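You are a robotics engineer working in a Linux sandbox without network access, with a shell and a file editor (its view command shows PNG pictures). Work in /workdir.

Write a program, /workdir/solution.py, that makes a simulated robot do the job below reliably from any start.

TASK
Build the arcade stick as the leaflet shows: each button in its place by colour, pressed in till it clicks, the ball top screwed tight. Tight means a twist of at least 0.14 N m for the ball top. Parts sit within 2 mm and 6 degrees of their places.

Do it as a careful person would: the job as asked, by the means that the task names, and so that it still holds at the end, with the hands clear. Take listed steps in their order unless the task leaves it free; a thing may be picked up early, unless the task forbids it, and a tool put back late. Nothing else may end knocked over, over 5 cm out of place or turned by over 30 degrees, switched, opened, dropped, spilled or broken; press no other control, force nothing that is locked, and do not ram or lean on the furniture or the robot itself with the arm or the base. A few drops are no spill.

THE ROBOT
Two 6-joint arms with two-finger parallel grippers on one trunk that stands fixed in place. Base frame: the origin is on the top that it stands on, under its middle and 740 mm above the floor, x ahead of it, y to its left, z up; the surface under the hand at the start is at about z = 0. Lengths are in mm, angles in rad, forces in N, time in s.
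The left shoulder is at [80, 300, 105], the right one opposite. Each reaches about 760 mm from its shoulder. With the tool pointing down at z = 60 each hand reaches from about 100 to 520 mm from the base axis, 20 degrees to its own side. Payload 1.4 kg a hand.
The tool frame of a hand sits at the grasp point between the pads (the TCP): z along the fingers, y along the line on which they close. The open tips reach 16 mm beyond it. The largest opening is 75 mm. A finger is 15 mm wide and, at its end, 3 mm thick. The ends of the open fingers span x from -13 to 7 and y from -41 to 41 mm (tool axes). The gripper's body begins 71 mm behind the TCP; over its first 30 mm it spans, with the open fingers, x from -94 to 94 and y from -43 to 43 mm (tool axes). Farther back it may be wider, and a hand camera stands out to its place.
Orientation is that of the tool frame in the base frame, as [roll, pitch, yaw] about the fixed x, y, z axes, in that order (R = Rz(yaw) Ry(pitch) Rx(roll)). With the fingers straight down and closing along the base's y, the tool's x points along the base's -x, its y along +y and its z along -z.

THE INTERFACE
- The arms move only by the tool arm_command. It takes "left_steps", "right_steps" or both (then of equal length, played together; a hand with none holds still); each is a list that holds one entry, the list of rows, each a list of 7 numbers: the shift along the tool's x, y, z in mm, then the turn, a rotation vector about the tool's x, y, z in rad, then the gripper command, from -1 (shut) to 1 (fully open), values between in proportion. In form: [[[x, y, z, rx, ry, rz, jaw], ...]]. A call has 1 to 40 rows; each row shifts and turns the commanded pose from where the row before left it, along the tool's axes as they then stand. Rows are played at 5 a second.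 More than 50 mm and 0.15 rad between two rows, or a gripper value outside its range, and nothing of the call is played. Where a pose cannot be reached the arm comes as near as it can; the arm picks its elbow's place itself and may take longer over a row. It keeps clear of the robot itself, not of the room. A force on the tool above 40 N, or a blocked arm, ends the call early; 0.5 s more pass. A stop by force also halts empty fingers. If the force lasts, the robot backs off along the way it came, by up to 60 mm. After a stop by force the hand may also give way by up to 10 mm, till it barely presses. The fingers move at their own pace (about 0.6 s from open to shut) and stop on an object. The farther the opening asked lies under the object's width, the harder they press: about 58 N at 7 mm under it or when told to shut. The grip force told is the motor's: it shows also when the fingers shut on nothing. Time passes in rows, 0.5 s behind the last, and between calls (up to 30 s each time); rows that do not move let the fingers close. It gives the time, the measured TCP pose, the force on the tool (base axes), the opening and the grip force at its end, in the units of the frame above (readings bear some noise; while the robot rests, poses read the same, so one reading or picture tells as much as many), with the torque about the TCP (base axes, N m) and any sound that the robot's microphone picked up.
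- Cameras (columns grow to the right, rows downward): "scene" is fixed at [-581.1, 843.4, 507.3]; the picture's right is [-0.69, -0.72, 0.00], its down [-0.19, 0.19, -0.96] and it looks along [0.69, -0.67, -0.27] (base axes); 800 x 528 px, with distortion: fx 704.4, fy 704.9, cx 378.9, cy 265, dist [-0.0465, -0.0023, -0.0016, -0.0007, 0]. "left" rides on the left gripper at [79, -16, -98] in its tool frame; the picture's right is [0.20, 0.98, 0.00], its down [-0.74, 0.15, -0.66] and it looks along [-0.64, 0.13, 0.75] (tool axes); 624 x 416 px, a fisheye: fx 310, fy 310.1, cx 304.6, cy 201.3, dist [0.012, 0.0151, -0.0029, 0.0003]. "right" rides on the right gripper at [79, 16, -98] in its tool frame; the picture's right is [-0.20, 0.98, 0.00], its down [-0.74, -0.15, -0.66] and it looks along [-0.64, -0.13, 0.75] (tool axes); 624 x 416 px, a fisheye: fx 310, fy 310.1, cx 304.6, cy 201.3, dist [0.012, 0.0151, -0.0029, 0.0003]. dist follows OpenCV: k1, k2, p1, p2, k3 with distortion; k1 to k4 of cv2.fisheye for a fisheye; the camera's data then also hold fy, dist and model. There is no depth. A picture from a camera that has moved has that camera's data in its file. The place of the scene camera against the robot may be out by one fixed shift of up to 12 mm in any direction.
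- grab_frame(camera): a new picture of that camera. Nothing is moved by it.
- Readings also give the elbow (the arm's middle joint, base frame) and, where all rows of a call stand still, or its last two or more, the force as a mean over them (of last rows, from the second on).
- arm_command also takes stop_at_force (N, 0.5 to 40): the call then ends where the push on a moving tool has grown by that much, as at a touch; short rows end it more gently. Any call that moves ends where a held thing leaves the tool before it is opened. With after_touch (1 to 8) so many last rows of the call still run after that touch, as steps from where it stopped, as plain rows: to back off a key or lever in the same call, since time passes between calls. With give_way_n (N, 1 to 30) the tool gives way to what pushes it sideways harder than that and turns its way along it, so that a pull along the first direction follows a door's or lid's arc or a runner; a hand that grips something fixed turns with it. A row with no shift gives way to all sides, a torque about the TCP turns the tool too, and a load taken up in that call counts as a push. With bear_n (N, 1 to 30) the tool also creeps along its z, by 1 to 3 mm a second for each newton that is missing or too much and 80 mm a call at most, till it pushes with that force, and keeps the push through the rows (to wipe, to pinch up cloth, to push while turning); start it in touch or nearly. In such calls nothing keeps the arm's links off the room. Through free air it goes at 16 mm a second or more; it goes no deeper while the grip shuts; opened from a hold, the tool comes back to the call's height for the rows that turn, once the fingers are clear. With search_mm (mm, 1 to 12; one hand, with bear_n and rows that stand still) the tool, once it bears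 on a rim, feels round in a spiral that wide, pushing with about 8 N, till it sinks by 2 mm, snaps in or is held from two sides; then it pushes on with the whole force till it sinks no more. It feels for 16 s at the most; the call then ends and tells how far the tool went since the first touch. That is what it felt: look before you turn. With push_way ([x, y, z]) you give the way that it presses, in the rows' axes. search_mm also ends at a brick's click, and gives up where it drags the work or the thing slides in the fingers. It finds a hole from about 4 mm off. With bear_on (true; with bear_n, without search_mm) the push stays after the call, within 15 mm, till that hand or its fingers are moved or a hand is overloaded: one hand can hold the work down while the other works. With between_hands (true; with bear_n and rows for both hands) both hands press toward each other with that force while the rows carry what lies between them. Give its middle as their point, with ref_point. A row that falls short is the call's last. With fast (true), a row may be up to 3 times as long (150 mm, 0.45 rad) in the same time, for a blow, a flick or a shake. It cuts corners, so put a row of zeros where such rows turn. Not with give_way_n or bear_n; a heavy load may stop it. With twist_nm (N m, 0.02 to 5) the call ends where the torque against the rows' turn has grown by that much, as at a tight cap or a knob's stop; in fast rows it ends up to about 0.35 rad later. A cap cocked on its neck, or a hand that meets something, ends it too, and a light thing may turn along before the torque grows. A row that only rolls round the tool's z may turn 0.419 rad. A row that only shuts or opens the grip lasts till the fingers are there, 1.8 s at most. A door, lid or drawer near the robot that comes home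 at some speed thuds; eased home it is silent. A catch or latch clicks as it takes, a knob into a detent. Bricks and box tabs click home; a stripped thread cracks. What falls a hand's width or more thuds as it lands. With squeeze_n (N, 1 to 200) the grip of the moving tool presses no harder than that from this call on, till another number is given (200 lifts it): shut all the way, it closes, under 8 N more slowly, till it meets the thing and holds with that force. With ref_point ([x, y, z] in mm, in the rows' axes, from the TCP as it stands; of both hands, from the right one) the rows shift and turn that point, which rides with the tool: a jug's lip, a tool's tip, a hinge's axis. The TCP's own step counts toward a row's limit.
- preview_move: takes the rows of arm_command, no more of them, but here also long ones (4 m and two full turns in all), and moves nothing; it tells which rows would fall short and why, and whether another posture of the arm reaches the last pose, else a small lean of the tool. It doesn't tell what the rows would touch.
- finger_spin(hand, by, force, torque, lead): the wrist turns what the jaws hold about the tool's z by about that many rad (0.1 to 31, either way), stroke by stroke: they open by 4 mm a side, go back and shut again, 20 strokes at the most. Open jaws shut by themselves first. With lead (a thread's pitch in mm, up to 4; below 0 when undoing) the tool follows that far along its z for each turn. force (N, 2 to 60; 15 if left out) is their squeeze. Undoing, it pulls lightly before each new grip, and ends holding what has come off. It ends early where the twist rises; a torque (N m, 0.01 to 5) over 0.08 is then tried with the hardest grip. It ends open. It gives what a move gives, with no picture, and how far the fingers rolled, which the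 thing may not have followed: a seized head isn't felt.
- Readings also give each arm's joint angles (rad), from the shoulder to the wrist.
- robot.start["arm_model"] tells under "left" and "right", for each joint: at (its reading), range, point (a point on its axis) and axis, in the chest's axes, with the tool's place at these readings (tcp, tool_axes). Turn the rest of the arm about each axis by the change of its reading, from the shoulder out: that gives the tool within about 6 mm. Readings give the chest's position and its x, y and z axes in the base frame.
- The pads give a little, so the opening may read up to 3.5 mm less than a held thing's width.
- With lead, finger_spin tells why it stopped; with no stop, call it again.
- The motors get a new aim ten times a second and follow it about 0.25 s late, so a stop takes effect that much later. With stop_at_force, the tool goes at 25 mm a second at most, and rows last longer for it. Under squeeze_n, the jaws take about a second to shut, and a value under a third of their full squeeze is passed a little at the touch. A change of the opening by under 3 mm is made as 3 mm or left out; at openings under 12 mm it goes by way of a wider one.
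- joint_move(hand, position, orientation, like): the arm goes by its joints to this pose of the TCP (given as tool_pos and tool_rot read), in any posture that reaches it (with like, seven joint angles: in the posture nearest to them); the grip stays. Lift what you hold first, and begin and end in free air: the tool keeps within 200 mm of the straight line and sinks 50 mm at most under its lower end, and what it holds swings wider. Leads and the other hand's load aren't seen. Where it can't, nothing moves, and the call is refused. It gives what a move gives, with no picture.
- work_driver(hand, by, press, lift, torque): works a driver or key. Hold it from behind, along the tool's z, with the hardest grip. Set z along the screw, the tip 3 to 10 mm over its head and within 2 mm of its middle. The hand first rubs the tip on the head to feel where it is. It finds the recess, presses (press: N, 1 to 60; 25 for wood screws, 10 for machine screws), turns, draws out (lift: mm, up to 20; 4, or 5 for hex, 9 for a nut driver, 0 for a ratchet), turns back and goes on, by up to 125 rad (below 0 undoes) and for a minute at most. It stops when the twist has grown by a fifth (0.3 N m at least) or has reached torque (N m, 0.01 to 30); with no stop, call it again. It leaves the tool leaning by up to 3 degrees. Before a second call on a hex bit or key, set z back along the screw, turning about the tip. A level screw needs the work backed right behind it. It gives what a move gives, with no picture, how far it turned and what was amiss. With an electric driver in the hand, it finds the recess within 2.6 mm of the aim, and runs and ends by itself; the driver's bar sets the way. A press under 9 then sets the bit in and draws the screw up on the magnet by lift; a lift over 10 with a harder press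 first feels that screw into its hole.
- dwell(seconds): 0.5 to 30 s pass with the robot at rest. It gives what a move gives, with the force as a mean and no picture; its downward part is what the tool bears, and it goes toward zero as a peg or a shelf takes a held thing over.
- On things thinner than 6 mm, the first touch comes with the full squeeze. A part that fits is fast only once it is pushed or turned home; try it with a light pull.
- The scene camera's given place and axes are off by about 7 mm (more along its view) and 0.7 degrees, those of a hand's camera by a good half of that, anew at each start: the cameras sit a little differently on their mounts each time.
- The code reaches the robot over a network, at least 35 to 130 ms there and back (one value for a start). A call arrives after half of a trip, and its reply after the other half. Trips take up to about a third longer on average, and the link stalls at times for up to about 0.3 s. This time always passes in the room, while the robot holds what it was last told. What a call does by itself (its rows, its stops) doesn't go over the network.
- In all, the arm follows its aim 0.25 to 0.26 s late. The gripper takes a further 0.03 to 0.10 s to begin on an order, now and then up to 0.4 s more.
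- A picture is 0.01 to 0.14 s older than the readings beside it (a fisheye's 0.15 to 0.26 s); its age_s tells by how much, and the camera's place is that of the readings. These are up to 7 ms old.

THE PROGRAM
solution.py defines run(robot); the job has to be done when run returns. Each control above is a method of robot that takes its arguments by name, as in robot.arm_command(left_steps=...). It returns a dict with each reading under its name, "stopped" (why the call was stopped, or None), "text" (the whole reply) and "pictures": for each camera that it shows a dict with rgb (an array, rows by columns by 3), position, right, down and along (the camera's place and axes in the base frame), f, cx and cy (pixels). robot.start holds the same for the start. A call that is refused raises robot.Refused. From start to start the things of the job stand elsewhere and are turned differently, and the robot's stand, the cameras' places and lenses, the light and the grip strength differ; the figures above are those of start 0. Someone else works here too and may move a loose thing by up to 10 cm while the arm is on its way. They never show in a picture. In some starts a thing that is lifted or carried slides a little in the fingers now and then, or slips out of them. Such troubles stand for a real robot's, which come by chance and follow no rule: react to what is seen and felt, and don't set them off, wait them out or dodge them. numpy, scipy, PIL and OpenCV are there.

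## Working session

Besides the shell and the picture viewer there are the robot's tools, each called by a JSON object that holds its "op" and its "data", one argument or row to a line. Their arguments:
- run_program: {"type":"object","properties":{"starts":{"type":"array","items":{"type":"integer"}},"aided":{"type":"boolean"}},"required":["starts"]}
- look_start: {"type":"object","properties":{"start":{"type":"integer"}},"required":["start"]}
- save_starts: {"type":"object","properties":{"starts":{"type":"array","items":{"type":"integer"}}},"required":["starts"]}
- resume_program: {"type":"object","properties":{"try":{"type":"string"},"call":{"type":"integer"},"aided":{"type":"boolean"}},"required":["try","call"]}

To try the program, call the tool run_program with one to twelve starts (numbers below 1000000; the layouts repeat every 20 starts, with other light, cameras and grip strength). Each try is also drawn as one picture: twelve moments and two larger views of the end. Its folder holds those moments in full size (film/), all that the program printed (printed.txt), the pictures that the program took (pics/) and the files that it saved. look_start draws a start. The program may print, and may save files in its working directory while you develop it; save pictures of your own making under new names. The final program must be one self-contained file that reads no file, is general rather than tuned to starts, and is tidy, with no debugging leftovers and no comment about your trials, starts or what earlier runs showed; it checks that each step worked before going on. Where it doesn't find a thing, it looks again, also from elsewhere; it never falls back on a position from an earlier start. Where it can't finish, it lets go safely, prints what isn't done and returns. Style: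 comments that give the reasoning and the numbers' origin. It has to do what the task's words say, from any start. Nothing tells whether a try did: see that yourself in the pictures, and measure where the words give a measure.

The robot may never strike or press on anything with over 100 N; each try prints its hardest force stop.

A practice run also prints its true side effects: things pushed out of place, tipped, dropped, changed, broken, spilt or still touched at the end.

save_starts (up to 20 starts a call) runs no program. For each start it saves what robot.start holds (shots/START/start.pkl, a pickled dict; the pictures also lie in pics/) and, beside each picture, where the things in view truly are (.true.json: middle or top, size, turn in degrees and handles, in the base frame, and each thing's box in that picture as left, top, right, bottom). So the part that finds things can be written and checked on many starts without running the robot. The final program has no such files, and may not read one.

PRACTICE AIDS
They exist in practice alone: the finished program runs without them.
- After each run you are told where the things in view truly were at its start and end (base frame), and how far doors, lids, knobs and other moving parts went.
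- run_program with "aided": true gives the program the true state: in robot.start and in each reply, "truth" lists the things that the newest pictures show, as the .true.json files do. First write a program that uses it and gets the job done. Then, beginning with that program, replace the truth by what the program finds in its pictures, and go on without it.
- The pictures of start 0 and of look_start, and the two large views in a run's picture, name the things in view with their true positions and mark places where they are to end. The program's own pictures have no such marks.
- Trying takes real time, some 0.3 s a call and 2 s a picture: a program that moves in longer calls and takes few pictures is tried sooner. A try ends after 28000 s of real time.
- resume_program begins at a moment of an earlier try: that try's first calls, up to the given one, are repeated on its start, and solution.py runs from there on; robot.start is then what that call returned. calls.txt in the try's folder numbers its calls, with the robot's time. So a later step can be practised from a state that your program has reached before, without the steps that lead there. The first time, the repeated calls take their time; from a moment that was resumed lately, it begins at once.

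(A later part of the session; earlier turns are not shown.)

```bash
cd /workdir; wc -l src/*; cat build.py; cat src/10_geometry.py src/20_view.py
```

```text
   64 src/10_geometry.py
  127 src/20_view.py
  222 src/30_arm.py
  184 src/40_case.py
  229 src/50_shapes.py
  195 src/60_bench.py
  337 src/70_hand.py
  301 src/80_job.py
 1659 total
import glob,sys
src='\n\n'.join(open(f).read() for f in sorted(glob.glob('/workdir/src/[0-9]*.py')))
open('/workdir/w/lib.py','w').write(src)
if len(sys.argv)>1:
    extra='' if sys.argv[1]=='final' else '\n\n'+open('/workdir/w/devhook.py').read()+''.join('\n\n'+open(f'/workdir/w/{a}.py').read() for a in sys.argv[1:])
    open('/workdir/solution.py','w').write(src+extra)
from collections import namedtuple
from contextlib import suppress

import cv2
import numpy as np
from scipy.spatial.transform import Rotation

# --------------------------------------------------------------------------------------------------
# Geometry. Poses are 4 x 4 matrices, lengths are mm and angles rad.
# --------------------------------------------------------------------------------------------------
X, Y, UP = np.eye(3)
DOWNWARD = np.diag([-1.0, 1.0, -1.0])  # the tool's axes with the fingers straight down
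inv, norm = np.linalg.inv, np.linalg.norm


def unit(v):
    return v / np.maximum(norm(v, axis=-1, keepdims=True), 1e-9)


def rot(vector):
    return cv2.Rodrigues(np.asarray(vector, float))[0]


def frame(rotation=np.eye(3), place=(0, 0, 0)):
    pose = np.eye(4)
    pose[:3, :3], pose[:3, 3] = rotation, place
    return pose


def apply(pose, points):
    return np.asarray(points, float) @ pose[:3, :3].T + pose[:3, 3]


def shifted(pose, shift):
    return frame(pose[:3, :3], pose[:3, 3] + shift)


def twist(step):
    """The pose that a shift and a rotation vector stand for."""
    return frame(rot(step[3:6]), step[:3])


def step_between(a, b):
    """The shift and rotation vector, in a's axes, that lead from pose a to pose b."""
    step = inv(a) @ b
    return np.r_[step[:3, 3], Rotation.from_matrix(step[:3, :3]).as_rotvec()]


def angle_between(a, b):
    return np.arctan2(norm(np.cross(a, b)), np.dot(a, b))


def tilt_to(axis):
    """The least rotation that takes UP to the axis."""
    return rot(unit(np.cross(UP, axis) + 1e-8 * X) * angle_between(UP, axis))


def level(heading):
    heading = np.asarray(heading, float)
    return np.stack([np.cos(heading), np.sin(heading), 0 * heading], -1)


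def circle(count):
    return level(np.arange(count) * 2 * np.pi / count)
# --------------------------------------------------------------------------------------------------
# Pictures, and the fit of known edges to them
# --------------------------------------------------------------------------------------------------
GAMMA = 2.2


class View:
    """A hand camera's fisheye picture. `pose` is the camera's pose in the base frame."""

    def __init__(self, picture, opening):
        self.light = cv2.GaussianBlur((np.asarray(picture["rgb"], np.float32) / 255) ** GAMMA, (0, 0), 0.7)
        self.rgb = 255 * self.light ** (1 / GAMMA)
        self.focal = np.array([picture["f"], picture.get("fy", picture["f"])], float)
        self.centre = np.array([picture["cx"], picture["cy"]], float)
        self.bending = np.r_[np.asarray(picture["dist"], float)[3::-1], 1.0]
        self.size = np.array(self.rgb.shape[1::-1])
        self.opening = opening
        hue, saturation, value = cv2.split(cv2.cvtColor(self.rgb, cv2.COLOR_RGB2HSV))
        # Saturation is damped in the dark, where it is mostly grain. Brightness is told against that of
        # the picture's coloured parts, the table and the mat, so that the exposure drops out.
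        saturation *= value / np.maximum(value, 80)
        self.tones = hue, saturation, value / np.median(np.r_[self.rgb[..., 1][saturation > 0.25], 100])
        self.pose = self.tool = np.eye(4)

    def place(self, tool, mount):
        self.tool, self.pose = tool, tool @ mount
        return self

    def lens(self, points):
        """Pixels of points given in the camera's axes."""
        off = np.maximum(np.hypot(points[..., 0], points[..., 1]), 1e-9)
        angle = np.arctan2(off, points[..., 2])
        bent = angle * np.polyval(self.bending, np.minimum(angle, 1.5) ** 2)
        return points[..., :2] * (bent / off)[..., None] * self.focal + self.centre

    def project(self, points):
        return self.lens(apply(inv(self.pose), points))

    def rays(self, pixels):
        flat = (np.asarray(pixels, float) - self.centre) / self.focal
        angle = bent = norm(flat, axis=-1, keepdims=True)
        for _ in range(5):
            angle = bent / np.polyval(self.bending, angle ** 2)
        return np.concatenate([unit(flat) * np.sin(angle), np.cos(angle)], -1) @ self.pose[:3, :3].T

    def on_level(self, pixels, height):
        """Where the pixels' rays meet a level plane; very far away for rays that do not fall."""
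        rays = self.rays(pixels)
        return self.pose[:3, 3] + rays * (height - self.pose[2, 3]) / np.minimum(rays[..., 2:], -1e-3)

    def inside(self, pixels, border=3):
        return np.all((pixels >= border) & (pixels < self.size - 1 - border), -1)


def sample(image, pixels):
    pixels = np.asarray(pixels, np.float32)
    return cv2.remap(image, pixels[..., 0], pixels[..., 1], cv2.INTER_CUBIC, borderMode=cv2.BORDER_REPLICATE)


def brighter(before, after):
    return after.max(-1) - before.max(-1)


def whiter(before, after):
    return after.min(-1) - before.min(-1)


def differing(before, after):
    return norm(after - before, axis=-1)


def find_edges(view, pixels, normals, reach, contrast):
    """How far along each normal the best edge lies (px), and its contrast; nearer edges are preferred."""
    offsets, rows = np.arange(-reach - 2.5, reach + 2.51, 0.5), np.arange(len(pixels))
    light = np.maximum(sample(view.light, pixels[:, None] + offsets[None, :, None] * normals[:, None]), 0)
    colours, steps, offsets = 255 * light ** (1 / GAMMA), light[:, 4:] - light[:, :-4], offsets[2:-2]
    strength = contrast(colours[:, :-4], colours[:, 4:])
    rough = 3 + np.argmax((strength * (1 - 0.5 * (offsets / reach) ** 2))[:, 3:-3], 1)
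    # The lens blurs light, not grey levels, in which bright things look half a pixel too large.
    rise = np.sum(steps * steps[rows, rough][:, None], -1)
    best = rough - 2 + np.argmax(rise[rows[:, None], rough[:, None] + np.arange(-2, 3)], 1)
    low, peak, high = (rise[rows, best + k] for k in (-1, 0, 1))
    vertex = np.clip(0.5 * (low - high) / np.minimum(low - 2 * peak + high, -1e-12), -1, 1)
    return offsets[best] + 0.5 * vertex, strength[rows, rough]


class Fit:
    """Fits the pose of a rigid thing, in the camera's axes, to the edges of one picture.

    edges(pose) gives, in the thing's own axes, the points of its visible edges, their tangents and
    the side that they face, and the contrast function that is high across them. `spread` tells how far
    (mm and rad, along the guess's axes) the pose may lie from the guess; `reaches` are the search
    lengths (px) of the rounds.
    """
    LEAST_CONTRAST = 10  # grey levels over two pixels, about three times the cameras' grain
    EDGE_ERROR = 0.8     # px; more than one edge's scatter, since neighbouring edges err together

    def __init__(self, view, edges, guess, spread, reaches, start=None):
        self.pose = guess if start is None else start
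        self.found, self.share = 0, 0.0
        prior = np.diag(np.asarray(spread, float) ** -2)
        self.knowledge = np.zeros((6, 6))
        for reach in reaches:
            points, tangents, facing, contrast = edges(self.pose)
            if len(points) < 8:
                self.found, self.share = 0, 0.0
                return
            pixels = view.lens(apply(self.pose, points))
            normals = unit(view.lens(apply(self.pose, points + 0.05 * tangents)) - pixels)[:, ::-1] * [-1, 1]
            outward = view.lens(apply(self.pose, points + 0.05 * facing)) - pixels
            normals *= np.sign(np.sum(normals * outward, 1))[:, None]
            offsets, strength = find_edges(view, pixels, normals, reach, contrast)
            seen = pixels + offsets[:, None] * normals
            usable = (strength > self.LEAST_CONTRAST) & view.inside(pixels)

            def misses(pose):
                return np.sum((view.lens(apply(pose, points)) - seen) * normals, 1)

            for _ in range(3):
                miss = misses(self.pose)
                slope = np.stack([misses(self.pose @ twist(d)) - miss for d in 1e-4 * np.eye(6)], 1) / 1e-4
                weight = usable / (1 + (miss / (0.3 * reach)) ** 2) ** 2 / self.EDGE_ERROR ** 2
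                self.knowledge = slope.T @ (slope * weight[:, None])
                pull = slope.T @ (weight * miss) + prior @ step_between(guess, self.pose)
                self.pose = self.pose @ twist(-np.linalg.solve(self.knowledge + prior, pull))
            self.found = int(np.sum(usable & (np.abs(misses(self.pose)) < 1)))
            self.share = self.found / max(np.sum(view.inside(pixels)), 1)
```

```bash
cd /workdir; cat src/30_arm.py src/40_case.py
```

```text
# --------------------------------------------------------------------------------------------------
# The arm
# --------------------------------------------------------------------------------------------------
# Link sizes, reduced from robot.start["arm_model"]: a turning base, three pitch joints in one plane,
# a sideways wrist joint, and the roll, whose axis passes 44 mm in front of the TCP.
SHOULDER_OUT, UPPER_ARM, FOREARM, FOREARM_CRANK, WRIST_DROP = 20.0, 264.0, 252.2, 0.2402, 74.0
WRIST_TO_TCP = np.array([44.0, 0.0, 166.3])
FULL_OPENING = 75.0

# Corners of one finger in tool axes (y from its pad), triangulated from the hand cameras: the outer
# side from root to tip, the two ends of the tip, and the root of the sloping front edge.
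FINGER = np.array([[5.5, 27.1, -58.6], [5.4, 7.6, -11.7], [5.1, 2.7, 16.3], [5.1, -0.5, 14.5],
                   [-10.1, -0.3, 11.6], [-67.0, 3.4, -52.6]])


class Trouble(Exception):
    """A step did not work; the text says what was seen or felt."""


class Arm:
    """One arm. Its motors' angles are read; its links lie off them by offsets and sag that are fitted here."""

    def __init__(self, robot, name):
        self.robot, self.name, self.reply = robot, name, robot.start
        self.side = 1 if name == "left" else -1
        model = robot.start["arm_model"][name]
        self.base = np.array(model["point"][0]) * [1, 1, 0] + [0, 0, robot.start["chest position"][2]]
        limits = np.array(model["range"], float)[[0, 1, 3, 4, 5, 6]]
        limits[0] = np.sort(-self.side * limits[0])
        limits[2, 0] = FOREARM_CRANK + 0.35  # the elbow keeps off its stretched posture
        limits[4] -= np.pi / 2
        self.limits = limits
        self.errors = np.zeros(18)  # joint offsets, sag per N m, and the shift and tilt of the arm's foot
        self.mount = np.eye(4)      # the camera in tool axes
        self.aim = self.read()      # where the motors are taken to be
        self.lead = np.zeros(6)     # how far their command runs ahead of that, to make up for friction
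        self.jaw = FULL_OPENING
        self.snaps = 0              # how many have been heard during this arm's moves

    # ---- kinematics

    def chain(self, q):
        """The tool's pose, and each joint's axis and a point on it."""
        out, across = level(q[0]), level(q[0] + np.pi / 2)
        points = [self.base, self.base + SHOULDER_OUT * out]
        for length, lean in ((UPPER_ARM, q[1]), (FOREARM, q[1] + q[2] - FOREARM_CRANK), (WRIST_DROP, sum(q[1:4]))):
            points.append(points[-1] + length * (np.sin(lean) * out + np.cos(lean) * UP))
        wrist = rot(q[0] * UP) @ rot((sum(q[1:4]) - np.pi) * Y) @ rot(q[4] * X)
        tool = wrist @ rot(q[5] * UP) @ DOWNWARD
        axes = [UP, across, across, across, wrist[:, 0], wrist[:, 2]]
        return frame(tool, points[-1] + tool @ WRIST_TO_TCP), np.array(axes), np.array(points + points[-1:])

    def solve(self, tools):
        """The joint angles for tool poses, elbow up; the elbow is stretched for those too far away."""
        axes = tools[..., :3, :3]
        x, y, z = np.moveaxis(tools[..., :3, 3] - axes @ WRIST_TO_TCP - self.base, -1, 0)
        turn = np.arctan2(y, x)
        m = np.stack([level(turn), level(turn + np.pi / 2), 0 * level(turn) + UP], -2) @ axes @ DOWNWARD
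        pitch = np.arctan2(m[..., 0, 2], m[..., 2, 2])
        out, up = np.hypot(x, y) - SHOULDER_OUT + WRIST_DROP * np.sin(pitch), z + WRIST_DROP * np.cos(pitch)
        cosine = (out ** 2 + up ** 2 - UPPER_ARM ** 2 - FOREARM ** 2) / (2 * UPPER_ARM * FOREARM)
        bend = np.arccos(np.clip(cosine, -1, 1))
        shoulder = np.arctan2(out, up) - np.arctan2(FOREARM * np.sin(bend), UPPER_ARM + FOREARM * np.cos(bend))
        elbow = bend + FOREARM_CRANK
        return np.stack([turn, shoulder, elbow, np.pi + pitch - shoulder - elbow,
                         -np.arcsin(np.clip(m[..., 1, 2], -1, 1)), np.arctan2(m[..., 1, 0], m[..., 1, 1])], -1)

    def weight_torques(self, q):
        """N m that the arm's own weight puts on the joints. Rough masses do: the sag is fitted."""
        tool, axes, points = self.chain(q)
        centres = np.array([(points[1] + points[2]) / 2, (points[2] + points[3]) / 2, points[4],
                            apply(tool, [-44, 0, -130]), apply(tool, [-35, 0, -80])])
        weights = np.array([14.5, 9.5, 4.5, 4.0, 7.0]) * (np.arange(5) >= np.arange(6)[:, None] - 1)
        levers = weights @ centres - weights.sum(1)[:, None] * points
        return (axes[:, 1] * levers[:, 0] - axes[:, 0] * levers[:, 1]) / 1000

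    def stand(self, errors):
        """The move that takes the whole arm from where it should stand to where it does."""
        return frame(place=self.base) @ twist(errors[12:]) @ frame(place=-self.base)

    def true_tool(self, motors, errors=None):
        errors = self.errors if errors is None else errors
        links = motors + errors[:6] + errors[6:12] * self.weight_torques(motors)
        return self.stand(errors) @ self.chain(links)[0]

    def motors_for(self, tool):
        links = self.solve(inv(self.stand(self.errors)) @ tool)
        motors = links - self.errors[:6]
        return motors - self.errors[6:12] * self.weight_torques(motors)

    def slack(self, motors):
        """How far the nearest joint is from its limit."""
        return np.minimum(motors - self.limits[:, 0], self.limits[:, 1] - motors).min(-1)

    def room(self, tools):
        """The slack at many tool poses at once, the sag left out."""
        return self.slack(self.solve(inv(self.stand(self.errors)) @ tools) - self.errors[:6])

    # ---- readings

    def reading(self, key):
        return np.array(self.reply[f"{self.name}_{key}"], float)

    def read_tool(self):
        return frame(Rotation.from_euler("xyz", self.reading("tool_rot")).as_matrix(), self.reading("tool_pos"))

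    def read(self):
        return self.solve(self.read_tool())

    @property
    def tool(self):
        return self.true_tool(self.aim)

    @property
    def opening(self):
        return float(self.reading("gripper_width"))

    @property
    def push(self):
        """The upward force on the tool, give or take 2 N of the joints' friction."""
        return self.reading("wrist_force")[2]

    def look(self):
        picture = self.robot.grab_frame(camera=self.name)["pictures"][self.name]
        return View(picture, self.opening).place(self.tool, self.mount)

    def find_mount(self, picture):
        """The camera sits some mm off its given place; the outline of the open fingers tells where."""
        view = View(picture, self.opening)
        axes = Rotation.from_matrix(np.transpose([picture[k] for k in ("right", "down", "along")])).as_matrix()
        guess = inv(frame(axes, picture["position"])) @ self.read_tool()
        points, tangents, facing = [], [], []
        for sign in (1, -1):
            corners = (FINGER + view.opening / 2 * Y) * [1, sign, 1]
            sides = [sign * Y, sign * Y, UP, -sign * Y, -sign * Y]
            for a, b, count, side in zip(corners, corners[1:], (12, 10, 2, 4, 14), sides):
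                for share in np.linspace(0.12, 0.88, count) if count > 2 else (0.4, 0.6):
                    points.append(a + share * (b - a))
                    tangents.append(unit(b - a))
                    facing.append(side)
        edges = np.array(points), np.array(tangents), np.array(facing), brighter
        fit = Fit(view, lambda pose: edges, guess, [8] * 3 + [0.01] * 3, (16, 14, 10, 6, 4, 2, 2))
        self.mount = inv(fit.pose)
        return fit.share > 0.7

    # ---- motion

    def send(self, path, **options):
        """Play one row for each set of motor angles; returns why that ended early, or None."""
        commands = [self.aim + self.lead, *np.clip(np.array(path) + self.lead, *self.limits.T)]
        poses = [self.chain(q)[0] for q in commands]
        jaw = 2 * self.jaw / FULL_OPENING - 1
        rows = [[*map(float, step_between(a, b)), jaw] for a, b in zip(poses, poses[1:])]
        self.reply = self.robot.arm_command(**{f"{self.name}_steps": [rows]}, **options)
        self.snaps += "snap" in self.reply["text"] or "click" in self.reply["text"]
        reason = self.reply["stopped"] or ("out of reach" if "out of reach" in self.reply["text"] else None)
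        self.aim, self.lead = (self.read(), np.zeros(6)) if reason else (commands[-1] - self.lead, self.lead)
        return reason

    def play(self, path, **options):
        """Follow a path of any length. An arm that is stopped on it backs off along the way it came."""
        trail = np.array([self.aim, *path])
        for first in range(0, len(path), 40):
            reason = self.send(path[first:first + 40], **options)
            if reason:
                reached = np.argmin(norm(trail[:first + 41] - self.aim, axis=1))
                self.send(self.spaced(trail[max(reached - 2, 0):max(reached, 1)][::-1]))
                raise Trouble(f"the {self.name} arm stopped: {reason}")

    def spaced(self, postures, pace=36.0):
        """Rows through the postures, straight in joint space, with at most `pace` mm of travel in each."""
        path, last = [], self.aim
        for q in postures:
            if self.slack(q) < -0.05:
                raise Trouble(f"a pose is out of the {self.name} arm's reach")
            poses = [self.chain(last + share * (q - last))[0] for share in np.linspace(0, 1, 5)]
            steps = np.array([step_between(a, b) for a, b in zip(poses, poses[1:])])
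            # A turn counts as its arc at 330 mm, the ratio of a row's limits (50 mm, 0.15 rad).
            length = 4 * max(norm(steps[:, :3], axis=1).max(), 330 * norm(steps[:, 3:], axis=1).max())
            count = int(length / pace) + 1
            path += [last + (q - last) * (k + 1) / count for k in range(count)]
            last = q
        return path

    def slide(self, tool, pace=10.0, sway=0.0):
        """Go straight to a tool pose at `pace` mm a row, swaying on the way by up to `sway` mm.

        The sway runs mostly along the pads, the way in which the hand's camera judges places worst.
        """
        start = self.tool
        step = step_between(start, tool)
        count = int(max(norm(step[:3]), 330 * norm(step[3:])) / pace) + 1
        shortfall = self.aim - self.motors_for(start)
        oval = sway * np.c_[np.cross(start[:3, 1], UP), 0.35 * start[:3, 1], UP]
        path = [self.motors_for(shifted(start @ twist(share * step), np.sin(np.pi * share) * oval @ level(0.75 * k)))
                + shortfall for k, share in enumerate(np.linspace(0, 1, count + 1)[1:])]
        if min(map(self.slack, path)) < -0.03:
            raise Trouble(f"a line leaves the {self.name} arm's reach")
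        self.play(path + path[-1:])  # a row more, since pictures are a fifth of a second old

    def settle(self, tool, route=()):
        """Come down on a pose with every joint turning the way it turns in a further descent.

        Friction and play leave each joint up to 0.01 rad behind its command. Ending every approach
        alike makes that lag repeat, so what one picture shows can be corrected by the next approach.
        """
        goal = self.motors_for(tool)
        back = goal - self.motors_for(shifted(tool, -8 * UP))
        back[[0, 4, 5]] = 0.014, -0.024, 0.024
        back[1:4] = np.sign(back[1:4]) * np.maximum(np.abs(back[1:4]), [0.012, 0.016, 0.022])
        away = np.clip(goal + back, *self.limits.T)
        self.play(self.spaced([*route, away]) + [goal + (away - goal) * share for share in (1, 0.6, 0.3, 0.12, 0, 0)])
        self.take_reading()

    def take_reading(self):
        self.aim, self.lead = self.read(), self.aim + self.lead - self.read()
        if np.abs(self.lead).max() > 0.035:  # more than friction explains: the robot has set the command anew
            self.lead = np.zeros(6)

    def set_jaw(self, opening, squeeze=200):
        self.jaw = float(np.clip(opening, 0, FULL_OPENING))
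        self.play([self.aim], squeeze_n=squeeze)
# --------------------------------------------------------------------------------------------------
# The case. Its printed panel is the target by which the arms are calibrated and steered.
# --------------------------------------------------------------------------------------------------
# Case axes: origin in the middle of the panel's face, x away from the player, y to the player's left.
# All sizes were measured on rectified pictures of the kit.
PANEL_HEIGHT = 56.0
PANEL_HALF = np.array([95.0, 145.0])
HOLES = np.array([[66, 22, 0], [66, -16, 0],                                     # small ones
                  [4, 4, 0], [17, -33, 0], [17, -70, 0], [10, -107, 0],          # far row from the left
                  [-37, 4, 0], [-24, -33, 0], [-24, -70, 0], [-31, -107, 0]], float)  # near row
HOLE_RADII = np.array([12.0] * 2 + [15.0] * 8)
RING_WIDTH = 3.2  # the white ring printed round each hole
SHAFT = np.array([-4.0, 88.0, 0.0])
SHAFT_RING = (25.0, 27.3)
WHITE_STRIPE = np.array([[-75.3, 140, 0], [-75.3, 61.5, 0], [-84.7, 26.7, 0], [-84.7, -125, 0]], float)
STRIPE_WIDTH = 3.2
PLAN_CELL = 2.5  # mm a pixel in plan views, which cover all that the arms reach
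PLAN = np.stack(np.meshgrid(np.arange(0, 720, PLAN_CELL), np.arange(-680, 680, PLAN_CELL), 0, indexing="ij"), -1)[:, :, 0]


def panel_print():
    """Points, tangents and bright sides of the white print's edges, and the hole that each one rims."""
    points, facing, rim_of = [], [], []
    rings = [(hole, r, r + RING_WIDTH, 28) for hole, r in zip(HOLES, HOLE_RADII)] + [(SHAFT, *SHAFT_RING, 48)]
    for k, (centre, inner, outer, count) in enumerate(rings):
        points += [centre + inner * circle(count), centre + outer * circle(count)]
        facing += [circle(count), -circle(count)]
        rim_of += [k] * count + [-1] * count
    for a, b in zip(WHITE_STRIPE, WHITE_STRIPE[1:]):
        middle = np.linspace(a, b, int(norm(b - a) / 5))[1:-1]
        for side in np.cross(unit(b - a), UP) * [[1], [-1]]:
            points.append(middle - side * STRIPE_WIDTH / 2)
            facing.append(np.tile(side, (len(middle), 1)))
            rim_of += [-1] * len(middle)
    return np.vstack(points), np.vstack(facing), np.array(rim_of)


def panel_outline():
    """Points along the panel's four sides, short of the rounded corners, and their outward directions."""
    points, facing = [], []
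    for out in np.round(circle(4)):
        along = np.cross(UP, out)
        half = np.abs(along[:2]) @ PANEL_HALF - 12
        for offset in np.arange(-half, half, 6.0):
            points.append(out * np.r_[PANEL_HALF, 0] + offset * along)
            facing.append(out)
    return np.array(points), np.array(facing)


def ring_patterns():
    """The rings as thin bright ridges in a plan view, at every five degrees of the case's turn."""
    span = np.arange(-140, 140.1, PLAN_CELL)
    patch = np.stack(np.meshgrid(span, span, indexing="ij"), -1)
    for turn in np.radians(np.arange(-180, 180, 5)):
        pattern = np.zeros(patch.shape[:2], np.float32)
        for centre, radius in zip([*HOLES, SHAFT], [*(HOLE_RADII + RING_WIDTH / 2), np.mean(SHAFT_RING)]):
            off = (norm(patch - (rot(turn * UP) @ centre)[:2], axis=-1) - radius) / 3.5
            pattern += (1 - off ** 2) * np.exp(-off ** 2 / 2)
        yield turn, pattern


PRINT, OUTLINE, RING_PATTERNS = panel_print(), panel_outline(), list(ring_patterns())


def finger_mask(view, grow=3, sides=(1, -1)):
    """The pixels that the hand's own fingers and body cover."""
    mask = np.zeros(view.rgb.shape[:2], np.uint8)
    for sign in sides:
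        corners = apply(view.tool, (np.vstack([FINGER, [5.5, 3.4, -58.6]]) + view.opening / 2 * Y) * [1, sign, 1])
        for face in ([0, 1, 2, 3, 6], [3, 4, 5, 6]):
            ring = np.vstack([np.linspace(corners[a], corners[b], 6) for a, b in zip(face, np.roll(face, -1))])
            cv2.fillPoly(mask, [np.round(view.project(ring)).astype(np.int32)], 1)
        roots = view.project(corners[[0, 5, 6]])
        feet = np.vstack([roots + [-25, 110], roots + [25, 110]])
        cv2.fillConvexPoly(mask, cv2.convexHull(np.vstack([roots, feet]).astype(np.int32)), 1)
    mask[int(view.project(apply(view.tool, [-67, 0, -53]))[1]):] = 1
    return cv2.dilate(mask, np.ones((2 * grow + 1,) * 2, np.uint8))


def silhouette(view, points):
    """The pixels that a convex body with these points on it covers."""
    hull = cv2.convexHull(np.round(view.project(np.reshape(points, (-1, 3)))).astype(np.int32))
    return cv2.fillConvexPoly(np.zeros(view.rgb.shape[:2], np.uint8), hull, 1)


def covered(mask, pixels):
    cells = np.clip(np.round(pixels).astype(int), 0, np.array(mask.shape[::-1]) - 1)
    return mask[cells[..., 1], cells[..., 0]] > 0


class Case:
    def __init__(self):
        self.pose = None
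        self.filled = set()  # holes that have a button in them

    def fit(self, view, pose, spread, reaches, hidden=None):
        """Fit the panel, taken to lie at `pose`; the result's `tool` is where the tool then truly is."""
        mask = finger_mask(view) if hidden is None else hidden
        # The arm errs mostly by a turn about its fingertips, so the fit turns about them too.
        pivot = apply(inv(pose), view.tool[:3, 3])

        def edges(placed):
            eye = inv(placed)[:3, 3] + pivot
            points, facing, rim_of = PRINT
            keep = ~np.isin(rim_of, list(self.filled))
            for k in self.filled:  # a seated button stands 7 mm proud and hides what lies behind it
                for height in (3, 7):
                    passing = points + (eye - points) * height / eye[2]
                    keep &= norm((passing - HOLES[k])[:, :2], axis=1) > HOLE_RADII[k] + 4.5 - height * 0.8
            # Only a side that faces away from the camera shows the panel's own edge against the table.
            far = np.sum((OUTLINE[0] - eye) * OUTLINE[1], 1) > 20
            printed = np.arange(keep.sum() + far.sum()) < keep.sum()
            points = np.vstack([points[keep], OUTLINE[0][far]]) - pivot
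            facing = np.vstack([facing[keep], OUTLINE[1][far]])
            pixels = view.lens(apply(placed, points))
            wide = norm(view.lens(apply(placed, points + facing)) - pixels, axis=1) > 0.55
            use = view.inside(pixels) & ~covered(mask, pixels) & (wide | ~printed)
            return (points[use], np.cross(facing[use], UP), facing[use],
                    lambda a, b: np.where(printed[use, None], whiter(a, b), brighter(a, b)))

        fit = Fit(view, edges, inv(view.pose) @ pose @ frame(place=pivot), spread, reaches)
        fit.case = view.pose @ fit.pose @ frame(place=-pivot)
        fit.tool = pose @ inv(fit.case) @ view.tool
        return fit

    def follow(self, view, pose, tilt, hidden=None):
        """Fit the panel where it is expected, give or take some mm and this tilt; returns a good fit, or None."""
        fit = self.fit(view, pose, [6, 6, 6, tilt, tilt, 0.03], (12, 10, 8, 6, 4, 3, 2, 2), hidden)
        return fit if fit.found > 80 and fit.share > 0.55 else None

    def search(self, view):
        """Look for the pattern of rings anywhere and at any turn; returns a good fit, or None."""
        grid = PLAN[:, 80:-80] + PANEL_HEIGHT * UP
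        pivot = frame(place=view.tool[:3, 3])
        for lean in (0, 0.05, -0.05, 0.1, -0.1):  # an uncalibrated camera's nod stretches the plan view
            nod = pivot @ frame(rot(lean * view.pose[:3, 0])) @ inv(pivot)
            pixels = view.project(apply(nod, grid))
            plan = sample(np.log(view.rgb.min(2) + 15), pixels)
            plan = ((plan - cv2.GaussianBlur(plan, (0, 0), 3)) * view.inside(pixels)).astype(np.float32)
            guesses = []
            for turn, pattern in RING_PATTERNS:
                _, score, _, (j, i) = cv2.minMaxLoc(cv2.matchTemplate(plan, pattern, cv2.TM_CCORR))
                guesses.append((score, turn, *grid[i + len(pattern) // 2, j + len(pattern) // 2, :2]))
            fits = [self.fit(view, nod @ frame(rot(turn * UP), [x, y, PANEL_HEIGHT]), [15] * 3 + [0.08] * 3,
                             (10, 10, 8, 6, 4, 3, 2, 2)) for _, turn, x, y in sorted(guesses)[-3:]]
            best = max(fits, key=lambda fit: fit.found)
            if best.found > 150 and best.share > 0.7:
                return best
        return None


def calibrate(arms, case, sightings):
    """Fit the arms' errors and the case's place to the tool poses seen against the panel.

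    Each sighting holds an arm, its motor angles, the tool's pose in case axes and that pose's covariance.
    """
    # What the errors may be: the task tells of 2 to 6 degrees, which lie mostly in the light wrist joints.
    spread = np.r_[0.012, 0.015, 0.025, 0.05, 0.05, 0.05, 1e-6, 0.001, 0.003, 0.005, 0.015, 0.005,
                   8, 5, 3, 0.008, 0.015, 1e-6]
    prior = np.r_[np.tile(1 / spread, len(arms)), 0, 0, 0]
    heading = np.arctan2(case.pose[1, 0], case.pose[0, 0])
    values = np.r_[np.concatenate([arm.errors for arm in arms]), case.pose[:2, 3], heading]

    def case_pose(v):
        return frame(rot(v[-1] * UP), [v[-3], v[-2], PANEL_HEIGHT])

    for _ in range(4):
        normal, pull = np.diag(prior ** 2), prior ** 2 * values
        for arm, motors, seen, covariance in sightings:
            own = np.r_[18 * arms.index(arm) + np.arange(18), -3, -2, -1]

            def miss(v):
                return step_between(case_pose(v) @ seen, arm.true_tool(motors, v[:18]))

            now = miss(values[own])
            slope = np.stack([miss(values[own] + d) - now for d in 1e-5 * np.eye(21)], 1) / 1e-5
            # Play in the joints and the readings' noise add about 0.7 mm and 0.15 degrees to each sighting.
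            weight = inv(covariance + np.diag(np.r_[[0.7] * 3, [0.0026] * 3] ** 2))
            normal[np.ix_(own, own)] += slope.T @ weight @ slope
            pull[own] += slope.T @ weight @ now
        values = values - np.linalg.solve(normal, pull)
    for k, arm in enumerate(arms):
        arm.errors = values[18 * k:18 * k + 18]
    case.pose = case_pose(values)
```

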